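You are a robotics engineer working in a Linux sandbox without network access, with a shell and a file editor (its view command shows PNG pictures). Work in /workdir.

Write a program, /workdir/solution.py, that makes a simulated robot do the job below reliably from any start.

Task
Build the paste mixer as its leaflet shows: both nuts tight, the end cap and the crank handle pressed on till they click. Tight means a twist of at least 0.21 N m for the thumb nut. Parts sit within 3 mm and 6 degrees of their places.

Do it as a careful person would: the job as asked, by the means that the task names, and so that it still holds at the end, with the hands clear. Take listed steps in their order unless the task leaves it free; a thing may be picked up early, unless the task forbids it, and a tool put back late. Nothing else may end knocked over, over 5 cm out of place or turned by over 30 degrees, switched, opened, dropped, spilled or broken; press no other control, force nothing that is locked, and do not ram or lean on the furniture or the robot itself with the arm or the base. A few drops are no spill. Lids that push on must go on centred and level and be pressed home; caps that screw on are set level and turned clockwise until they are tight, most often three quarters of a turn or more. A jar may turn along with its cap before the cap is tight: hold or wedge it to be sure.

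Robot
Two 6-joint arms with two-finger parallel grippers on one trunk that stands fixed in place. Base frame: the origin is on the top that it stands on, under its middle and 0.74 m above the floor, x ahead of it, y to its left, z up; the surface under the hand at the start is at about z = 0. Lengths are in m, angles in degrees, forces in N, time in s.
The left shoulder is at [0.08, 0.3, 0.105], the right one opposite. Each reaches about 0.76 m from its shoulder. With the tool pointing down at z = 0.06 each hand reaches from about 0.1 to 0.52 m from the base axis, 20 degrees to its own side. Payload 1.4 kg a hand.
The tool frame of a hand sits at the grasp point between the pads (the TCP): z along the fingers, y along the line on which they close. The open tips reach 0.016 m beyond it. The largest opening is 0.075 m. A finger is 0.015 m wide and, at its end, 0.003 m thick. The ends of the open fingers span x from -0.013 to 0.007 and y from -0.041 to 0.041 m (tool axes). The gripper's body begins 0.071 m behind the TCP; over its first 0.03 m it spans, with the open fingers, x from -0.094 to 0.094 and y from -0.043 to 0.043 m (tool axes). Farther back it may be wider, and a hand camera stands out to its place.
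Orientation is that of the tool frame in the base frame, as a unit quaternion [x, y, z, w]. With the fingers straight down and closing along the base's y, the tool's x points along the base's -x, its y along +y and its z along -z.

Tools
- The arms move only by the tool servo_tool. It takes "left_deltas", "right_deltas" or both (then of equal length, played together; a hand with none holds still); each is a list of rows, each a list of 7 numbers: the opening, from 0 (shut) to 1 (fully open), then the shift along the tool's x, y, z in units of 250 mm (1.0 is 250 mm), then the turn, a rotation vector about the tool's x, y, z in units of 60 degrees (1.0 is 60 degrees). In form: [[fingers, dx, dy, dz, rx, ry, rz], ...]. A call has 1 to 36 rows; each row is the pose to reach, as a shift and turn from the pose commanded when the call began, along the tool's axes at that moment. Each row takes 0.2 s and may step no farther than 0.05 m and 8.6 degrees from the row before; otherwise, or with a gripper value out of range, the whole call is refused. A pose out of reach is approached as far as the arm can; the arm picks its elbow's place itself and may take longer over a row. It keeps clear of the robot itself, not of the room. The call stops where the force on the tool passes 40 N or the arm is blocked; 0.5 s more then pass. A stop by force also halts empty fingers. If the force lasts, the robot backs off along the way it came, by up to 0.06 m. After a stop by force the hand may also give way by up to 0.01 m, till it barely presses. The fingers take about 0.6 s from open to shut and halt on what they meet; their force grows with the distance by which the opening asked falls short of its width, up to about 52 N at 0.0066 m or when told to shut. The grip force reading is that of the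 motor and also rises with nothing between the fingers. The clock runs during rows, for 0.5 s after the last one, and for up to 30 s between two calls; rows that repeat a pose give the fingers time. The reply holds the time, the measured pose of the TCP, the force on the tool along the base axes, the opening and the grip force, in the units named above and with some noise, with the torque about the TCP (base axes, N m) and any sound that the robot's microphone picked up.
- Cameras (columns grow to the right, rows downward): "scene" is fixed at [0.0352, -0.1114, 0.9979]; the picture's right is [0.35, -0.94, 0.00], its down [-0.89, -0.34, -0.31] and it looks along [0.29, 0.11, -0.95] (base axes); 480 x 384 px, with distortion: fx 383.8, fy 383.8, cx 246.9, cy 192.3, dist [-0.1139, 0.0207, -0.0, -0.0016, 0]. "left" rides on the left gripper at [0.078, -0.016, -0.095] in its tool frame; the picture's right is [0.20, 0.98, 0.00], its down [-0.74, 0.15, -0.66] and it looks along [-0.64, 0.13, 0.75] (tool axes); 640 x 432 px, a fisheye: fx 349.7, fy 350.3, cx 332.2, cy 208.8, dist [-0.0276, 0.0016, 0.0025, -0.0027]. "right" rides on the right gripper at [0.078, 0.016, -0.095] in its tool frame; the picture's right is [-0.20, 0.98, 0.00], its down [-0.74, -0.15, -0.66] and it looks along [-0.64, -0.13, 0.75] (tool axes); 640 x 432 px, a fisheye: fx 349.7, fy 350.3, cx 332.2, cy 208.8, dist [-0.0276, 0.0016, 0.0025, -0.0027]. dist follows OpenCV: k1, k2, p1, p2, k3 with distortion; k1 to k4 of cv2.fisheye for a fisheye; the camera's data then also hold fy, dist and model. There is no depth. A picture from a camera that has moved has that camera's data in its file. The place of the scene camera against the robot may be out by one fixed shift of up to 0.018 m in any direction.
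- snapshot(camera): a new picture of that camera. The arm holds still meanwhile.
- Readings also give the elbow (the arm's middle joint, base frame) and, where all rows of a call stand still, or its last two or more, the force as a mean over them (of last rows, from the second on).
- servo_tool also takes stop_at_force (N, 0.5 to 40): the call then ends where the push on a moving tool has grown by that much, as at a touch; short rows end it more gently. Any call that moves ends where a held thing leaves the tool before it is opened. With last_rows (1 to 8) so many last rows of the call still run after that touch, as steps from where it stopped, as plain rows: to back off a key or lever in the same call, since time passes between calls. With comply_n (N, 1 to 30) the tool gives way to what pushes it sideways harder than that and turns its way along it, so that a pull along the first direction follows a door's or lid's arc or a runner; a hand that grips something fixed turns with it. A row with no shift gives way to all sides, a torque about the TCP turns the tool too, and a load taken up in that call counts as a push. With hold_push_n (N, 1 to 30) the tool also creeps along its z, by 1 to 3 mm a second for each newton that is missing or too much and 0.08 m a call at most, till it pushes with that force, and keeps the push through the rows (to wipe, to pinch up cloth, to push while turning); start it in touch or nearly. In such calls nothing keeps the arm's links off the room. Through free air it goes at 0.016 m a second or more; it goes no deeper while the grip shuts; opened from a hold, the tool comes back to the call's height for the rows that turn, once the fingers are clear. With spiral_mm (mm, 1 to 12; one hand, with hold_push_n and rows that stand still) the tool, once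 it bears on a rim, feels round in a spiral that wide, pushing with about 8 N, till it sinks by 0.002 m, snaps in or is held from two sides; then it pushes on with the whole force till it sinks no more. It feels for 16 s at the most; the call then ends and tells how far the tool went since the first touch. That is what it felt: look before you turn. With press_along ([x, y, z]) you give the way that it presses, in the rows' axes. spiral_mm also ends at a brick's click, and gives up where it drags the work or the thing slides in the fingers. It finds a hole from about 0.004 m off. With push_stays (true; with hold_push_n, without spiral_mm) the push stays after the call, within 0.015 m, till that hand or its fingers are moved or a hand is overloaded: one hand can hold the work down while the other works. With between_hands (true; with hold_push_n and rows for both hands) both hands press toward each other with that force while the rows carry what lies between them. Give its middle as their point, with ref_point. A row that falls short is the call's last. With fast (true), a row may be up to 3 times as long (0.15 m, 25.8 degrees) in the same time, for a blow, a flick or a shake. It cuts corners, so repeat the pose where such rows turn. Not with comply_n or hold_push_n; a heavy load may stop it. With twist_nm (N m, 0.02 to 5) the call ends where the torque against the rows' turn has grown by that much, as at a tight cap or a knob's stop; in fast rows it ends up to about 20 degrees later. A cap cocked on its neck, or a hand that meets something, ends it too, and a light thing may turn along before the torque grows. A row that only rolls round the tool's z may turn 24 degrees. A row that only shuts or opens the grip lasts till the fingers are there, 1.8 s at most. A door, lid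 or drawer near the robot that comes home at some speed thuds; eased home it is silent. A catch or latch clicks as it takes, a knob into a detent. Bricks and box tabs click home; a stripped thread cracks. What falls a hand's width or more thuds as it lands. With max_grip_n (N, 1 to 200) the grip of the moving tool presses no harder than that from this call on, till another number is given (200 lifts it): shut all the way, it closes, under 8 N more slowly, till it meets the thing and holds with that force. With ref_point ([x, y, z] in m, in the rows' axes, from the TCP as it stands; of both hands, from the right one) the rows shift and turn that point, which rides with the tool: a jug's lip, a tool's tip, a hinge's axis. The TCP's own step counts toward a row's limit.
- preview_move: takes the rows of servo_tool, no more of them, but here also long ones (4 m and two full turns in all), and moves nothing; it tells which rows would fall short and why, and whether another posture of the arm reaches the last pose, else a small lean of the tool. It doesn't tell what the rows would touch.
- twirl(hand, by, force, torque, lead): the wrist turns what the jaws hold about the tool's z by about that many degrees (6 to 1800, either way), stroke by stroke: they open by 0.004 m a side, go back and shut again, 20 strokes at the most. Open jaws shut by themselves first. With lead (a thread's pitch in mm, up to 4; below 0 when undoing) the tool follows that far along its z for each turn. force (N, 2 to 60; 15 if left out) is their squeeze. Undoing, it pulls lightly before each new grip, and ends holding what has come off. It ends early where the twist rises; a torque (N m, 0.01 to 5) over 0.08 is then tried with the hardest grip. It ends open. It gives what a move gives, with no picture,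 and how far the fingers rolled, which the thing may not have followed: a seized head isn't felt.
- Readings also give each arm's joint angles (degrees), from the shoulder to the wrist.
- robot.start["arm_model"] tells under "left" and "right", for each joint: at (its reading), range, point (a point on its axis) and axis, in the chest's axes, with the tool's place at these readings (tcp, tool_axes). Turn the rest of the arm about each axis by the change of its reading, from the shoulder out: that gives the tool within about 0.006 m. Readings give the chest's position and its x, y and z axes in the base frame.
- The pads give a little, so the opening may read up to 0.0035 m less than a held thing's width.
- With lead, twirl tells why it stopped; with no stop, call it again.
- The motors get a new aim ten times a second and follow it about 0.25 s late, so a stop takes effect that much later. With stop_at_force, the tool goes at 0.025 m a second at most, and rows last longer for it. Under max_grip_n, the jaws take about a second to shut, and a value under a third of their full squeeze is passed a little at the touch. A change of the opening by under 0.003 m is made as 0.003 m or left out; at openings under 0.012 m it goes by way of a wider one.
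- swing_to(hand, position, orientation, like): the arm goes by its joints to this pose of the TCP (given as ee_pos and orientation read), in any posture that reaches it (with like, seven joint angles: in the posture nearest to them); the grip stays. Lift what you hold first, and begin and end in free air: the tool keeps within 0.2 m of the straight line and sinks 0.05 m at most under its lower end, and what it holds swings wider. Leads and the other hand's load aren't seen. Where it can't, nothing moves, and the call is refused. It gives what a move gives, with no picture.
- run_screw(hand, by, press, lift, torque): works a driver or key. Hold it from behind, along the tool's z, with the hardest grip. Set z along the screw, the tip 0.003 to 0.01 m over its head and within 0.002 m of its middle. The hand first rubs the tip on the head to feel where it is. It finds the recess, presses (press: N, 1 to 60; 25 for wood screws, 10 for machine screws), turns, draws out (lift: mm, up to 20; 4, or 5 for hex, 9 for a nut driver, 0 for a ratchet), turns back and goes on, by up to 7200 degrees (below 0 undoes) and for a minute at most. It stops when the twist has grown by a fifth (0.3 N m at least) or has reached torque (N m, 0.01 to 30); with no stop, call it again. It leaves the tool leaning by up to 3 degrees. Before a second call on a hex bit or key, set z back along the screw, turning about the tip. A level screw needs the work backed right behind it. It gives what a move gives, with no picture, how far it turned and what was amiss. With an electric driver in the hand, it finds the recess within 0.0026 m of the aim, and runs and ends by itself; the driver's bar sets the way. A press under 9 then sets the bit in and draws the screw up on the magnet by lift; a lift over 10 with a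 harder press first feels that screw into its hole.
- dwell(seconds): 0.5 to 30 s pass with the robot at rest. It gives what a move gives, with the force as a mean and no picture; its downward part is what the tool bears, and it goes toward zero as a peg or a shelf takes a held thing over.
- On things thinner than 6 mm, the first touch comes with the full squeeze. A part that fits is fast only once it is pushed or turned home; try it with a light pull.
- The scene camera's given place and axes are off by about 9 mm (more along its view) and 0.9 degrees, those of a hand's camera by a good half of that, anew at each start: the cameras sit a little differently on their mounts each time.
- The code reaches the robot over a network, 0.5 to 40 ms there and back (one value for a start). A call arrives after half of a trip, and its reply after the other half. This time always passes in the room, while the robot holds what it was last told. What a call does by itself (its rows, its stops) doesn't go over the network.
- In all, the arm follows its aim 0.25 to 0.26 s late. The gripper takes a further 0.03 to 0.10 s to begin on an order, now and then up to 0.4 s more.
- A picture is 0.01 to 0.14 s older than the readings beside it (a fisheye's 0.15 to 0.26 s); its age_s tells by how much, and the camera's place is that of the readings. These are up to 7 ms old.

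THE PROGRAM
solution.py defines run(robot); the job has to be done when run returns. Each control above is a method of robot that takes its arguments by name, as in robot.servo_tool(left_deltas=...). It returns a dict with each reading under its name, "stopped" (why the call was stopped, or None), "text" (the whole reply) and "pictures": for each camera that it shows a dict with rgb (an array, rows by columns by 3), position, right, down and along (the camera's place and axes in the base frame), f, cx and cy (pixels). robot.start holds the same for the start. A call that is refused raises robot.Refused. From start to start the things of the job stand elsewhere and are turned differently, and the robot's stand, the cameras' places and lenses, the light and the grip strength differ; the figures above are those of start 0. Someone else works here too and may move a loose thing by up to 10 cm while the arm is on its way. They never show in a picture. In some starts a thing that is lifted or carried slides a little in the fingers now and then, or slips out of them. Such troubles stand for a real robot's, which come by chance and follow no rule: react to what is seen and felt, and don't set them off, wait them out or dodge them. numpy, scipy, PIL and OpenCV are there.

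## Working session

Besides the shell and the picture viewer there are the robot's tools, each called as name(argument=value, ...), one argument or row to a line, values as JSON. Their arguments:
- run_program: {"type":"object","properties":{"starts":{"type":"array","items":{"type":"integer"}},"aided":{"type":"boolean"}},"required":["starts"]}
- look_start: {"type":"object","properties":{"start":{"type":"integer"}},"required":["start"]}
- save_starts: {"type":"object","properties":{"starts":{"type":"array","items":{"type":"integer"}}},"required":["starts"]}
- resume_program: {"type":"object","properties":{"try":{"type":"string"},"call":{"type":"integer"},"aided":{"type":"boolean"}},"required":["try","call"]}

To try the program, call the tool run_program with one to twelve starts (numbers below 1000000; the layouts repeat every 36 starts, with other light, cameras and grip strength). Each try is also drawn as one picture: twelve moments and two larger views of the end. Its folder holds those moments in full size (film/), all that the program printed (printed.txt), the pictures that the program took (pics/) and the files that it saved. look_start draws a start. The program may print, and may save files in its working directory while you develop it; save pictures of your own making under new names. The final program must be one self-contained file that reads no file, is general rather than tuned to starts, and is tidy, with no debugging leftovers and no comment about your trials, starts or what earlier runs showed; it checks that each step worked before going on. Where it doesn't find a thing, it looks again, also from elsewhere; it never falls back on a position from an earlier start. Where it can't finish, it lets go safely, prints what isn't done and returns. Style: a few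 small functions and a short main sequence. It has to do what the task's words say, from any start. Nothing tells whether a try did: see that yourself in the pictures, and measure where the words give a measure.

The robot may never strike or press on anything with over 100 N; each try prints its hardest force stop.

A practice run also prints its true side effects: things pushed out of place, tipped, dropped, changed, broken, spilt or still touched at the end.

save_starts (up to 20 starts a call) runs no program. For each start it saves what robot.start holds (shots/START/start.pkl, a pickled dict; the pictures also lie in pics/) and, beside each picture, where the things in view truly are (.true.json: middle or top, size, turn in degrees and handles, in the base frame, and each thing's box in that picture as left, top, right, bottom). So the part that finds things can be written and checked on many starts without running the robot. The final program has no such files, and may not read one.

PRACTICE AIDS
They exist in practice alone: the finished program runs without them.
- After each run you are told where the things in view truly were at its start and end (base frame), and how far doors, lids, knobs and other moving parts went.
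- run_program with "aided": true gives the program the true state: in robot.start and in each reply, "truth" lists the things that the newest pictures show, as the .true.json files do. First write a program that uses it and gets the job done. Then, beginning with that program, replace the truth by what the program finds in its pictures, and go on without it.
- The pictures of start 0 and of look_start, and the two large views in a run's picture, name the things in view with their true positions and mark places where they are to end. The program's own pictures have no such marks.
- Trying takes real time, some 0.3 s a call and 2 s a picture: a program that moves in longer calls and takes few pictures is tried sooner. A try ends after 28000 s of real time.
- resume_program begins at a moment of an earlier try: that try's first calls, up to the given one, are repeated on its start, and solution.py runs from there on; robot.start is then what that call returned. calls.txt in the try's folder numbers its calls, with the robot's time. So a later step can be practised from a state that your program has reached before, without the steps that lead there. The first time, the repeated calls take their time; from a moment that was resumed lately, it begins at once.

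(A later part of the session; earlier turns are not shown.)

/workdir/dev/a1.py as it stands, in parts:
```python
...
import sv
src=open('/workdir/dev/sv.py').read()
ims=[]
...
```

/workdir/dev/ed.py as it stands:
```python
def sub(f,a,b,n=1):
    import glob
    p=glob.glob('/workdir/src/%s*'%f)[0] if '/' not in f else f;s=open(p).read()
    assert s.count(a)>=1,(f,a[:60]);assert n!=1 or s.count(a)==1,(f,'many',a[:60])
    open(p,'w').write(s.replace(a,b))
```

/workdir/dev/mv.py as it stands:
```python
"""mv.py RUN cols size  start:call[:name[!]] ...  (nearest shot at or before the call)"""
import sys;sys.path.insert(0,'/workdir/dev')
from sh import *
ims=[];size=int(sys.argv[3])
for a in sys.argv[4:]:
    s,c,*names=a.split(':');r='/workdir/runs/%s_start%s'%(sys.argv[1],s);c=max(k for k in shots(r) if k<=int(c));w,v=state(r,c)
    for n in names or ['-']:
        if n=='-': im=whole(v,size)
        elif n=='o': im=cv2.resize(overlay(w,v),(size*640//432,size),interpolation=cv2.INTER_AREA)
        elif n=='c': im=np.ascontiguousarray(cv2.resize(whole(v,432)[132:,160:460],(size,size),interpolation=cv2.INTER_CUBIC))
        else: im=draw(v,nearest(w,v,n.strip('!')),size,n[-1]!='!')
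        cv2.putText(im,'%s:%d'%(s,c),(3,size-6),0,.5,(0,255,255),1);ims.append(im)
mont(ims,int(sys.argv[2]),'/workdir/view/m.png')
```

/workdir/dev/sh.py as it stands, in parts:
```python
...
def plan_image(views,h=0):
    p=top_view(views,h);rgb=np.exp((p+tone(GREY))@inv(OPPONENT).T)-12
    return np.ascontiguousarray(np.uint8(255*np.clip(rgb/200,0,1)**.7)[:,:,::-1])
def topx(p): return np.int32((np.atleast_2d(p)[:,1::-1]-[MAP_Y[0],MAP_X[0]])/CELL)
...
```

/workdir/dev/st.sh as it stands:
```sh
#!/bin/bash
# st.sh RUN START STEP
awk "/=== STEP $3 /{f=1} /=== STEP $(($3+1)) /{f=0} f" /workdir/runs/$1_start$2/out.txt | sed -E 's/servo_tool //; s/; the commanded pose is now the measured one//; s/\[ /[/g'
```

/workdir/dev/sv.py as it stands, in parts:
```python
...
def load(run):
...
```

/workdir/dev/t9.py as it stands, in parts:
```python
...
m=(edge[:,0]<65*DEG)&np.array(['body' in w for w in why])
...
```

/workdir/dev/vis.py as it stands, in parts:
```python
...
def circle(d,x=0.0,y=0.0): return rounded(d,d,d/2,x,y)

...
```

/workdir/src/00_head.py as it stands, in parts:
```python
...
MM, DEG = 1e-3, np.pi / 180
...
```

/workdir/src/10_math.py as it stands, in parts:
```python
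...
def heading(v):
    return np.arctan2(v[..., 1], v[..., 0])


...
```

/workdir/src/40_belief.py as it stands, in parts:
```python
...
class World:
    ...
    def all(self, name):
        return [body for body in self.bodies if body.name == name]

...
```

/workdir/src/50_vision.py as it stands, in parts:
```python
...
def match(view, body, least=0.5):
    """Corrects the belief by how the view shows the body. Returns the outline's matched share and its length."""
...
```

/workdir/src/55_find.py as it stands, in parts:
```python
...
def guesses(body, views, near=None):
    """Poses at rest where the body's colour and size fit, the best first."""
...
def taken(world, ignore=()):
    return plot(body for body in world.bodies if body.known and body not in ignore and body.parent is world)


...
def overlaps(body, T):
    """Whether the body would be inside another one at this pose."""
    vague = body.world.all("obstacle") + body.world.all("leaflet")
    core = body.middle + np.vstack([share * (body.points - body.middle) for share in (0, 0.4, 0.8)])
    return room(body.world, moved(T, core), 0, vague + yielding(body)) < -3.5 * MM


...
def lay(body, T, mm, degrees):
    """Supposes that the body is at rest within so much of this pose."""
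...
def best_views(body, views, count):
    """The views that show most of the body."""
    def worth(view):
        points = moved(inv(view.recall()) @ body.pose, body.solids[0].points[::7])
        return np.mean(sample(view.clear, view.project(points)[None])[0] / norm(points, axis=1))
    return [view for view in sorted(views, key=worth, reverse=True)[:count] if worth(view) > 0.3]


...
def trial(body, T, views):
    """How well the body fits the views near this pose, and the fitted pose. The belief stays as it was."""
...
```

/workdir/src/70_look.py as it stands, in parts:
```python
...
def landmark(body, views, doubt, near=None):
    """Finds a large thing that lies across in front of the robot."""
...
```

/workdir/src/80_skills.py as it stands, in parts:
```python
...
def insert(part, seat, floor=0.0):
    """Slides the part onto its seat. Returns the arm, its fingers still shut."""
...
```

View /workdir/view/m.png

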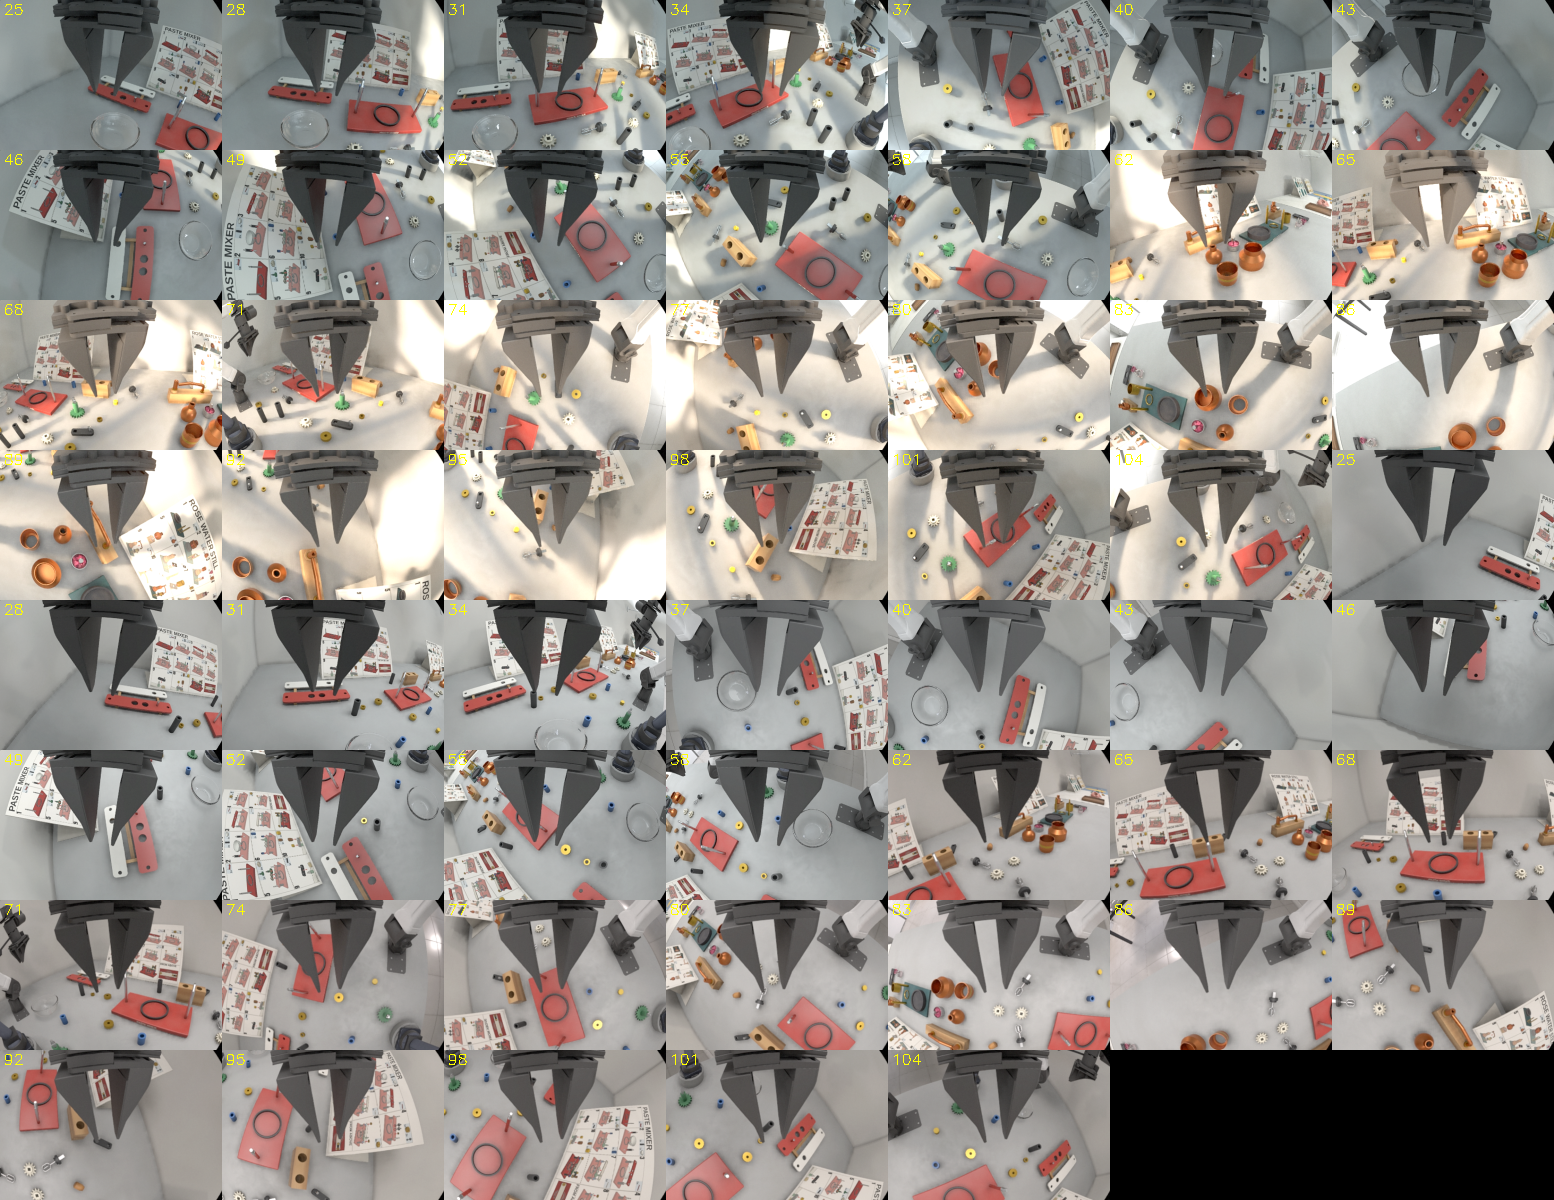

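```bash
cd /workdir && python3 - <<'E'
import sys;sys.path.insert(0,'dev')
from ed import sub
sub('/workdir/dev/sv.py','''r'\\[(\\d+)\\] === STEP 0',open''','''r'\\[(\\d+)\\] (=== STEP 0|END)',open''')
E
cat > dev/a2.py <<'E'
import sys;sys.path.insert(0,'/workdir/dev')
from sv import *
import sv,sh
w,V,M=load('/workdir/runs/038_start118')
b=w.all('base')[0];landmark(b,V,15);b.fitted=True
l=w.all('leaflet')[0];landmark(l,V,30,b.centre+[.3,0,0]);print(l.pose)
d=w.all('deck')[0]
G=guesses(d,V)
for T in G[:5]:
    print(T[:3,3],heading(T[:3,0])/DEG,overlaps(d,T),trial(d,T,V)[0])
    lay(d,T,4,3);print([match(v,d,.35) for v in best_views(d,V,4)]);d.known=False
im1=plan_image(V,.018);im1[taken(w)]//=2
w,V,M=load('/workdir/runs/038_start117')
b=w.all('base')[0];landmark(b,V,15);b.fitted=True
l=w.all('leaflet')[0]
im2=plan_image(V,.005)
for T in guesses(l,V,b.centre+[.3,0,0])[:8]:
    print(T[:3,3],heading(T[:3,0])/DEG);cv2.circle(im2,tuple(topx(T[:3,3])[0]),3,(0,255,0),-1)
cv2.imwrite('/workdir/view/m.png',cv2.resize(np.vstack([im1[::-1,::-1],im2[::-1,::-1]]),None,fx=1.8,fy=1.8))
E
python3 dev/a2.py
```

```text
base [0.86 0.88 0.87 1.   0.94 0.93 0.98 0.99 0.9  0.99 0.9  1.   0.79 0.99 0.99 0.78 1.   0.97 0.99 0.95]
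leaflet [1.   1.   1.   0.84 1.   0.96 0.96 0.82 1.   0.93 0.93 0.99 0.92 1.   1.   1.   1.   0.94 1.  ]
[[-0.    1.   -0.    0.56]
 [-1.   -0.   -0.   -0.04]
 [-0.    0.    1.    0.  ]
 [ 0.    0.    0.    1.  ]]
[0.42 0.22 0.01] 92.0 False 0.0
[(0.9982651482473756, 661.866337353572), (0.8931686725393387, 518.8095792690892), (0.9187990143946223, 527.1175266508359), (0.9098300150789442, 504.56055360486147)]
[0.43 0.22 0.  ] 92.0 False 0.6624087849032215
[(0.9038361305734314, 641.0369987472127), (0.8861724370104923, 521.5209172831932), (0.9114347248953045, 525.4426380415255), (0.874478882717821, 500.643777617582)]
[0.42 0.11 0.01] 88.0 False 0.0
[(0.25618558813701325, 571.1281275619781), (0.3715238869974819, 650.7078988201075), (0.3734973530482128, 468.21822234075233), (0.29662719991847436, 494.56562222636495)]
[0.42 0.32 0.01] 92.0 False 0.0
[(0.3724776859056045, 552.6086932858433), (0.3530992304211387, 535.4180662488316), (0.3583301399714002, 522.7588421038927), (0.37867775041431606, 640.7481422053542)]
[0.42 0.07 0.01] 88.0 False 0.0
[(0.17919654220668343, 619.1746628572371), (0.23279060032316856, 581.0544988102856), (0.2505707069607012, 446.2296100730884), (0.22223316263823634, 436.6234723207134)]
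base [0.9  0.92 0.94 0.89 0.95 0.97 0.91 0.85 0.93 0.92 0.88 0.89 0.99 0.89 0.99 0.84 0.99 0.98 0.94]
[0.56 0.06 0.  ] 96.0
[0.56 0.04 0.  ] 96.0
[0.55 0.11 0.  ] 96.0
[0.56 0.01 0.  ] 92.0
[0.55 0.09 0.  ] 96.0
[0.69 0.03 0.  ] 160.0
[0.52 0.09 0.  ] 160.0
[0.6  0.06 0.  ] 160.0
```

View /workdir/view/m.png

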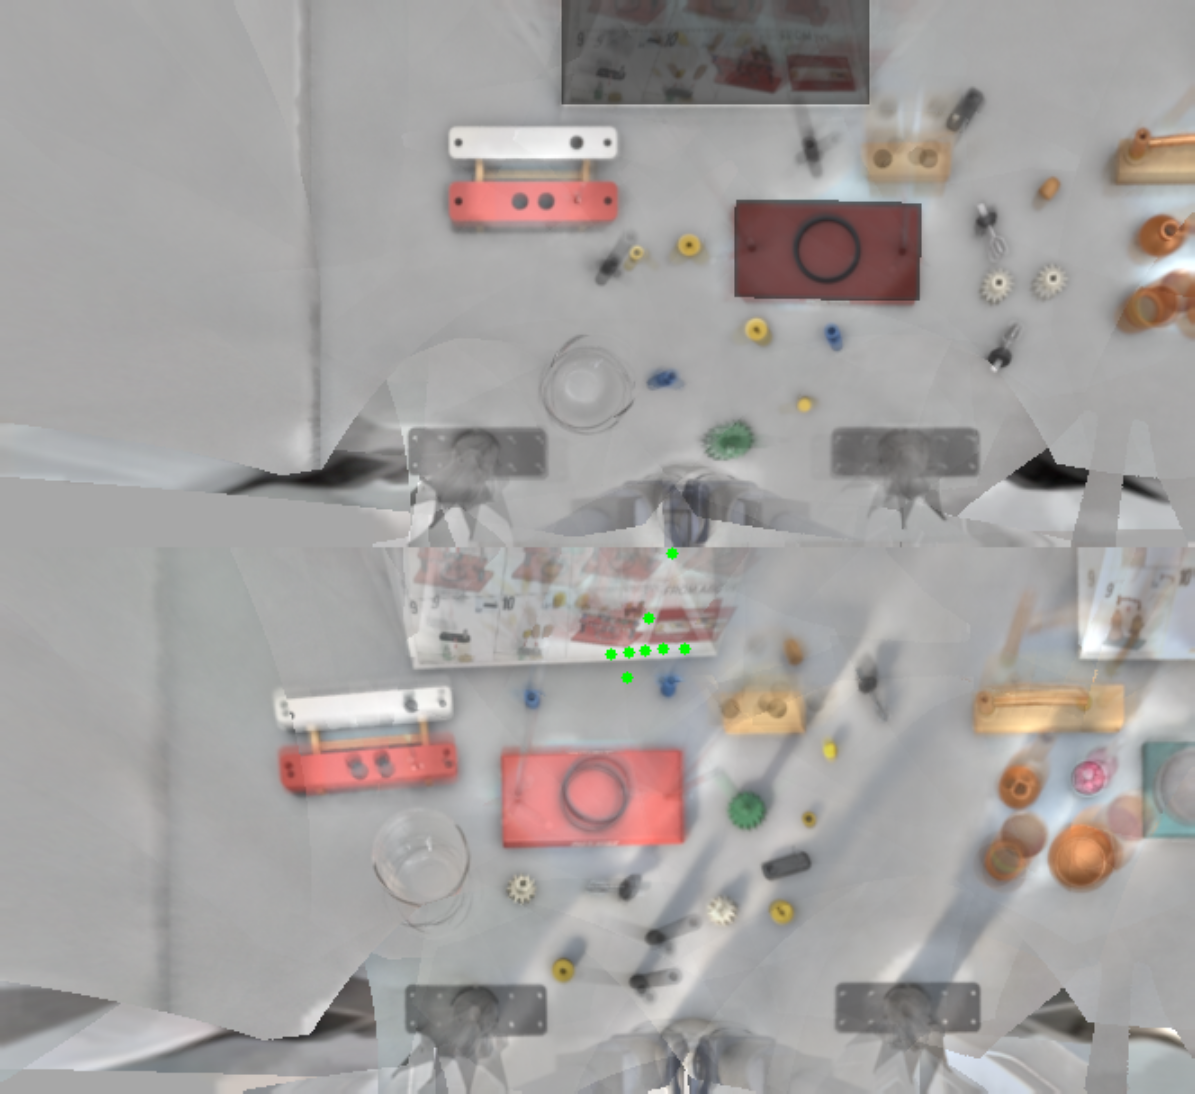

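```bash
cd /workdir && cat src/65_plan.py; dev/st.sh 038 124 15 | head -12 | cut -c1-200; python3 dev/mv.py 038 3 300 124:939 124:948 124:1070 2>&1 | tail -3
```

```text
# ---------------------------------------------------------------- choosing grips

TIPS = np.array([[7.3, 0, 15.7], [-3.8, 0, 15.7], [-16, 0, 2]]) * MM
GRIPS = {"long sleeve": (20, 41), "short sleeve": (20, 17), "bush": (18, 8.4), "drive gear": (18, 33),
         "small gear": (20, 19.2), "nut": (29.5, 10.5), "cap": (18, 9.7), "beater": (13, 74), "handle": (29, 20),
         "crank": (22, 8.4), "deck": (54, 1), "cover": (44, 1), "bowl": (17, 47.5)}
ENDWAYS = {"beater": (57, 11.7), "handle": (15, -1)}
CRANK_PIN = np.array([THROW, 0, 22]) * MM


def pointing(place, azimuth, tilt):
    """Hand poses with the pads at a place; the fingers lean from straight down toward the azimuth."""
    return pose(place, turn(2, azimuth) @ turn(1, -tilt) @ np.diag([-1.0, 1, -1])) @ pose(-PAD)


def grips(part, T):
    """Ways to hold the part where it rests at T, as hand poses in the part's frame."""
    width, height = np.array(GRIPS[part.name]) * MM
    tilts = np.radians(np.arange(-40, 61, 5) + RANDOM.uniform(-5, 5))[:, None]
    around = np.radians(np.arange(0, 360, 15) + RANDOM.uniform(0, 15))
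    if lies(T):
        spot = T @ pose(CRANK_PIN if part.name == "crank" else height * UP)
        rolls = spot @ spin(np.radians([0, -20, 20])) @ inv(spot)
        hands = rolls[:, None, None] @ pointing(spot[:3, 3], heading(T[:3, 2]) + np.array([0, np.pi]), tilts)
    elif part.name == "bowl":
        rims = T @ spin(around) @ pose([0, 55.5 * MM, height], turn(0, -16 * DEG))
        hands = rims[:, None, None] @ pointing(0 * UP, np.array([0, np.pi]), tilts[6:15:2]) @ pose([6 * MM, 0, 11 * MM])
    elif part.name in ("deck", "cover"):
        places = [[x * MM, 0, height + z * MM] for x in range(-45, 46, 15) for z in (0, 6)]
        hands = T @ pointing(np.array(places)[:, None, None], np.array([0, np.pi]), tilts[2:19:2])
    elif part.name == "crank":
        places = [[x * MM, 0, height] for x in (4, 4, 14, 14)] + len(around) * [CRANK_PIN]
        hands = T @ pointing(np.array(places), np.r_[0, np.pi, 0, np.pi, around], tilts[2:19:2])
    else:
        hands = pointing(moved(T, height * UP)[0], around, tilts[2::2])
    hands = hands.reshape(-1, 4, 4)
    pad = moved(hands, PAD)[:, 0, 2]
    tip = moved(hands, TIPS)[..., 2].min(1)
    roll = np.abs(hands[:, 2, 1]) * lies(T)
    lowest = moved(T, part.points)[:, 2].min()
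    floor = lowest * (lowest > 13 * MM and part.name not in FRAMEWORK)
    held = inv(T) @ rise(np.maximum(pad - 7.2 * MM, floor + 1.2 * MM + roll * (width / 2 + 7 * MM)) - tip) @ hands
    if lies(T):
        balls = hand_balls(width)
        held = held[(part.solids[0].gap(moved(held, balls[:, :3])) > balls[:, 3] - MM).all(1)]
    if part.name in ENDWAYS:
        z, out = np.array(ENDWAYS[part.name]) * MM
        hands = pose([0, out, z], turn(0, -np.pi / 2)) @ pointing(0 * UP, np.array([0, np.pi]), 0)
        held = np.vstack([held, *(spin(around)[:, None] @ hands)])
    return held


def poorness(part, T, held):
    """How ill each grip suits fitting the part: askew, far from its middle, or with no sight of the mixer."""
    place, sight = moved(held, PAD)[:, 0], held[:, 2, :3] @ [-0.64, 0, 0.75]
    cost = (np.arccos(-held[:, 2, 2].clip(-1, 1)) / (45 * DEG)) ** 2 + 6 * np.maximum(sight + 0.3, 0)
    if lies(T):
        cost += 10 * np.abs((T @ held)[:, 2, 1]) + 10 * np.abs(held[:, 2, 1])
    if part.name in ("deck", "cover"):
        cost += (place[:, 0] / (35 * MM)) ** 2 + place[:, 2] / (8 * MM)
    if part.name == "crank":
        cost += (place[:, 0] / (14 * MM)) ** 2
    return cost


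def strain(arm, T, lifts):
    """How awkward it is for the arm to hold the hand at each pose and at the given heights above it."""
    q = arm.reading_for(rise(np.array(lifts))[:, None] @ T)
    spare = slack(q).min(0)
    cost = 0.5 * np.exp(-spare / (8 * DEG)) + ((q[0, :, 4:] / np.radians([60, 150])) ** 2).sum(1)
    return np.where(spare > DEG, cost + 8 * (spare < 4 * DEG) + np.exp(-fold(q).min(0) / (10 * MM)), np.inf)


def crowding(arm, T, width, ignore):
    """How close the hand comes to other things on its way down to each pose."""
    gap = arm.room(rise(np.array([3, 18, 38]) * MM)[:, None] @ T, width, (arm.other.hand, *arm.other.fingers, *ignore), False)
    cost = 3 * np.exp(-gap / (3.5 * MM)).sum(0) + 8 * (gap.min(0) < 2.5 * MM)
    for blocked in arm.blocked if len(T) else []:
        cost += 8 * np.exp(-np.sum((to_twist(inv(blocked) @ T) / spread(50, 25)) ** 2, 1))
    return np.where(gap.min(0) > -3 * MM, cost, np.inf)


def best_carry(arm, part, T, goals, lift, held=None, aside=0.0):
    """The cheapest way for an arm to take the part from T to one of the goals: cost, grip and goal."""
    width, best = GRIPS[part.name][0] * MM, (np.inf, None, None)
    if held is None:
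        held = grips(part, T)
        hands = T @ held @ pose([0, aside, 0])
        cost = poorness(part, T, held) + strain(arm, hands, [0, 40 * MM])
        cost[np.abs(aside * hands[:, 2, 1]) > 3 * MM] = np.inf
        good = np.argsort(cost)[:min(np.isfinite(cost).sum(), 200)]
        held, cost = held[good], cost[good] + crowding(arm, hands[good], width + 11 * MM + 2 * abs(aside), [part])
    else:
        held, cost = held[None], np.zeros(1)
    hands = (goals[:, None] @ held).reshape(-1, 4, 4)
    cost = np.tile(cost, len(goals)) + strain(arm, hands, [-10 * MM, lift + 10 * MM + part.sway])
    order = np.argsort(cost)[:min((cost < 60).sum(), 900)]
    while len(order) and cost[order[0]] + 5 < best[0]:
        batch, order = order[:60], order[60:]
        total = cost[batch] + crowding(arm, hands[batch], width + 7 * MM, [part])
        if total.min() < best[0]:
            goal, grip = divmod(batch[total.argmin()], len(held))
            best = total.min(), held[grip], goals[goal]
    return best


def resting_places(part, rests, count):
    """Poses for the part on bare table, well clear of everything else."""
    world = part.world
    free = cv2.distanceTransform(np.uint8(world.area & ~taken(world, [part])), cv2.DIST_L2, 5) * CELL
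    cells = np.argwhere((free > 35 * MM) & (np.abs(MAP_X[:, None] - 0.32) < 0.18) & (np.abs(MAP_Y - 0.05) < 0.5))
    cells = cells[RANDOM.integers(len(cells), size=10 * count)]
    places = pose(np.c_[MAP_X[cells[:, 0]], MAP_Y[cells[:, 1]], 0 * cells[:, 0]], turn(2, RANDOM.uniform(0, 7, len(cells))))
    places = places @ np.array(rests)[RANDOM.integers(len(rests), size=len(places))]
    cells = np.int32((moved(places, part.points)[..., :2] - [MAP_X[0], MAP_Y[0]]) / CELL)
    return places[free[cells[..., 0], cells[..., 1]].min(1) > 22 * MM][:count]


def plan_carry(part, goals, lift):
    """Arm and grip for the next carry, how far aside the hand comes down, and the stop on the table if one is needed."""
    arms, T = part.world.arms, part.pose
    plans = [(*best_carry(arm, part, T, goals, lift)[:2], None, arm, 0.0) for arm in arms]
    rests = part.rests[:2] if lies(T) else part.rests[:1] if T[2, 2] > 0 else part.rests[1:2]
    for k, stop in enumerate(resting_places(part, rests, 200)):
        if min(plan[0] for plan in plans) < 5 + k / 6:
            break
        aside = RANDOM.uniform(-1, 1) * min(32 - GRIPS[part.name][0] / 2, 24) * MM * (k > 10) * (k % 2)
        stops = stop @ spin(np.arange(8 if part.name in ROUND and not (lies(stop) and lies(T)) else 1) * np.pi / 4)
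        first = min(((*best_carry(arm, part, T, stops, 30 * MM, None, aside), arm) for arm in arms), key=lambda plan: plan[0])
        if np.isfinite(first[0]):
            second = min(best_carry(arm, part, stop, goals, lift)[0] for arm in arms)
            plans.append((0.4 * first[0] + min(second, 30) + 2 + abs(aside) / (12 * MM), *first[1:], aside))
    cost, held, stop, arm, aside = min(plans, key=lambda plan: plan[0])
    note("plan", part.name, arm.side, "cost %.1f" % cost, "" if stop is None else "stop", len(plans), "tilt", None if held is None else round(np.arccos(-held[2, 2]) / DEG), "aside %.0f" % (aside / MM))  #DEV
    if not np.isfinite(cost):
        find(part)
        raise Setback("no grip reaches the " + part.name)
    return arm, held, aside, stop


def plan_nudge(bowl, seat):
    """The arm and the hand pose with which the back of the shut fingers has best pushed the bowl to its seat."""
    rims = seat.pose @ spin(np.radians(np.arange(0, 360, 6))) @ pose([0, 60.3 * MM, 44 * MM])
    hands = rims[:, None, None] @ pointing(0 * UP, np.array([0, np.pi]), np.radians(np.arange(-20, 41, 15))[:, None])
    hands = hands[unit((rims - seat.pose)[:, :2, 3]) @ unit((bowl.pose - seat.pose)[:2, 3]) > 0.3].reshape(-1, 4, 4)
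    aslant = norm(unit(moved(inv(seat.pose) @ hands, PAD)[:, 0, :2]) - unit(seat.offset(bowl)[:2]), axis=1)
    plans = []
    for arm in bowl.world.arms:
        cost = strain(arm, hands, [0, 30 * MM]) + crowding(arm, hands, 0, [bowl]) + 10 * aslant**2
        plans.append((cost.min(), arm, hands[cost.argmin()]))
    cost, arm, T = min(plans, key=lambda plan: plan[0])
    note("nudge", arm.side, "cost %.1f" % cost, moved(inv(seat.pose) @ T, PAD)[0] / MM)  #DEV
    if not np.isfinite(cost):
        raise Setback("no hand can shift the bowl")
    return arm, T


def plan_stroke(nut, seat):
    """The arm and the hand poses, about the upright nut, of the best clockwise stroke."""
    plans = []
    for arm in nut.world.arms:
        for tilt in range(0, 51, 5):
            held = pointing(11.5 * MM * UP, np.radians(np.arange(360, -360, -10)), tilt * DEG)
            cost = strain(arm, seat.pose @ held, [0, 35 * MM]) + crowding(arm, seat.pose @ held, 46 * MM, [nut]) / 4
            cost[1:][np.abs(np.diff(arm.reading_for(seat.pose @ held)[:, 5])) > 1] = np.inf
            for count in range(5, 22, 2):
                means = np.lib.stride_tricks.sliding_window_view(cost, count).mean(1)
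                plans.append((means.min() + (tilt / 30) ** 2 + 50 / count, arm, held[means.argmin():][:count:2]))
    cost, arm, held = min(plans, key=lambda plan: plan[0])
    note("stroke", arm.side, "cost %.1f" % cost, "tilt", round(np.arccos(-held[0, 2, 2]) / DEG), "degrees", 20 * len(held) - 20)  #DEV
    if not np.isfinite(cost):
        raise Setback("no hand can turn the nut")
    return arm, held


def plan_press(part):
    """The arm and the hand pose that best set the shut fingertips on top of the part."""
    top = moved(part.pose, part.size[2] * UP)[0]
    if part.name == "handle":
        top -= 4 * MM * part.parent.pose[:3, 0]
    hands = pointing(top, np.radians(np.arange(0, 360, 15)), np.radians(np.arange(10, 51, 5))[:, None]).reshape(-1, 4, 4)
    hands[:, :3, 3] += top - moved(hands, TIPS[0])[:, 0]
    plans = []
    for arm in part.world.arms:
        cost = strain(arm, hands, [-15 * MM, 25 * MM]) + crowding(arm, hands, 30 * MM, [part])
        cost += [(norm(lead_for(q, 25 * UP)[3:]) / (6 * DEG)) ** 2 for q in arm.reading_for(hands)]
        plans.append((cost.min(), arm, hands[cost.argmin()]))
    cost, arm, T = min(plans, key=lambda plan: plan[0])
    note("press", arm.side, "cost %.1f" % cost, "tilt", round(np.arccos(-T[2, 2]) / DEG), lead_for(arm.reading_for(T), -25 * UP) / DEG)  #DEV
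    if not np.isfinite(cost):
        raise Setback("no hand can press the " + part.name)
    return arm, T
[907] === STEP 15 crank t 1033 real 1535 cpu 60
[907] plan crank left cost 9.1 stop 25 tilt 38 aside 0
[912] seen 1.00
[915] seen 1.00
[922] gripped crank width 6.5 off [0.3 -0.3 0.8]
[925] held 0.97 [-1.2 0.4 -0.9 -0.3 0.1 0. ] w 6.5 mixer 1.00
[934] plan crank left cost 2.6 2 tilt 28 aside 0
[938] seen 0.26
[948] locate crank 0.3 (array([397.7, 388.3, 11. ]), True)
[958] locate crank 0.31 (array([523.9, -136.7, 11. ]), True)
[969] locate crank 0.35 (array([343.2, -60.1, 89.7]), True)
[1061] locate crank 0.42 (array([400.1, 402.8, 0. ]), False)
```

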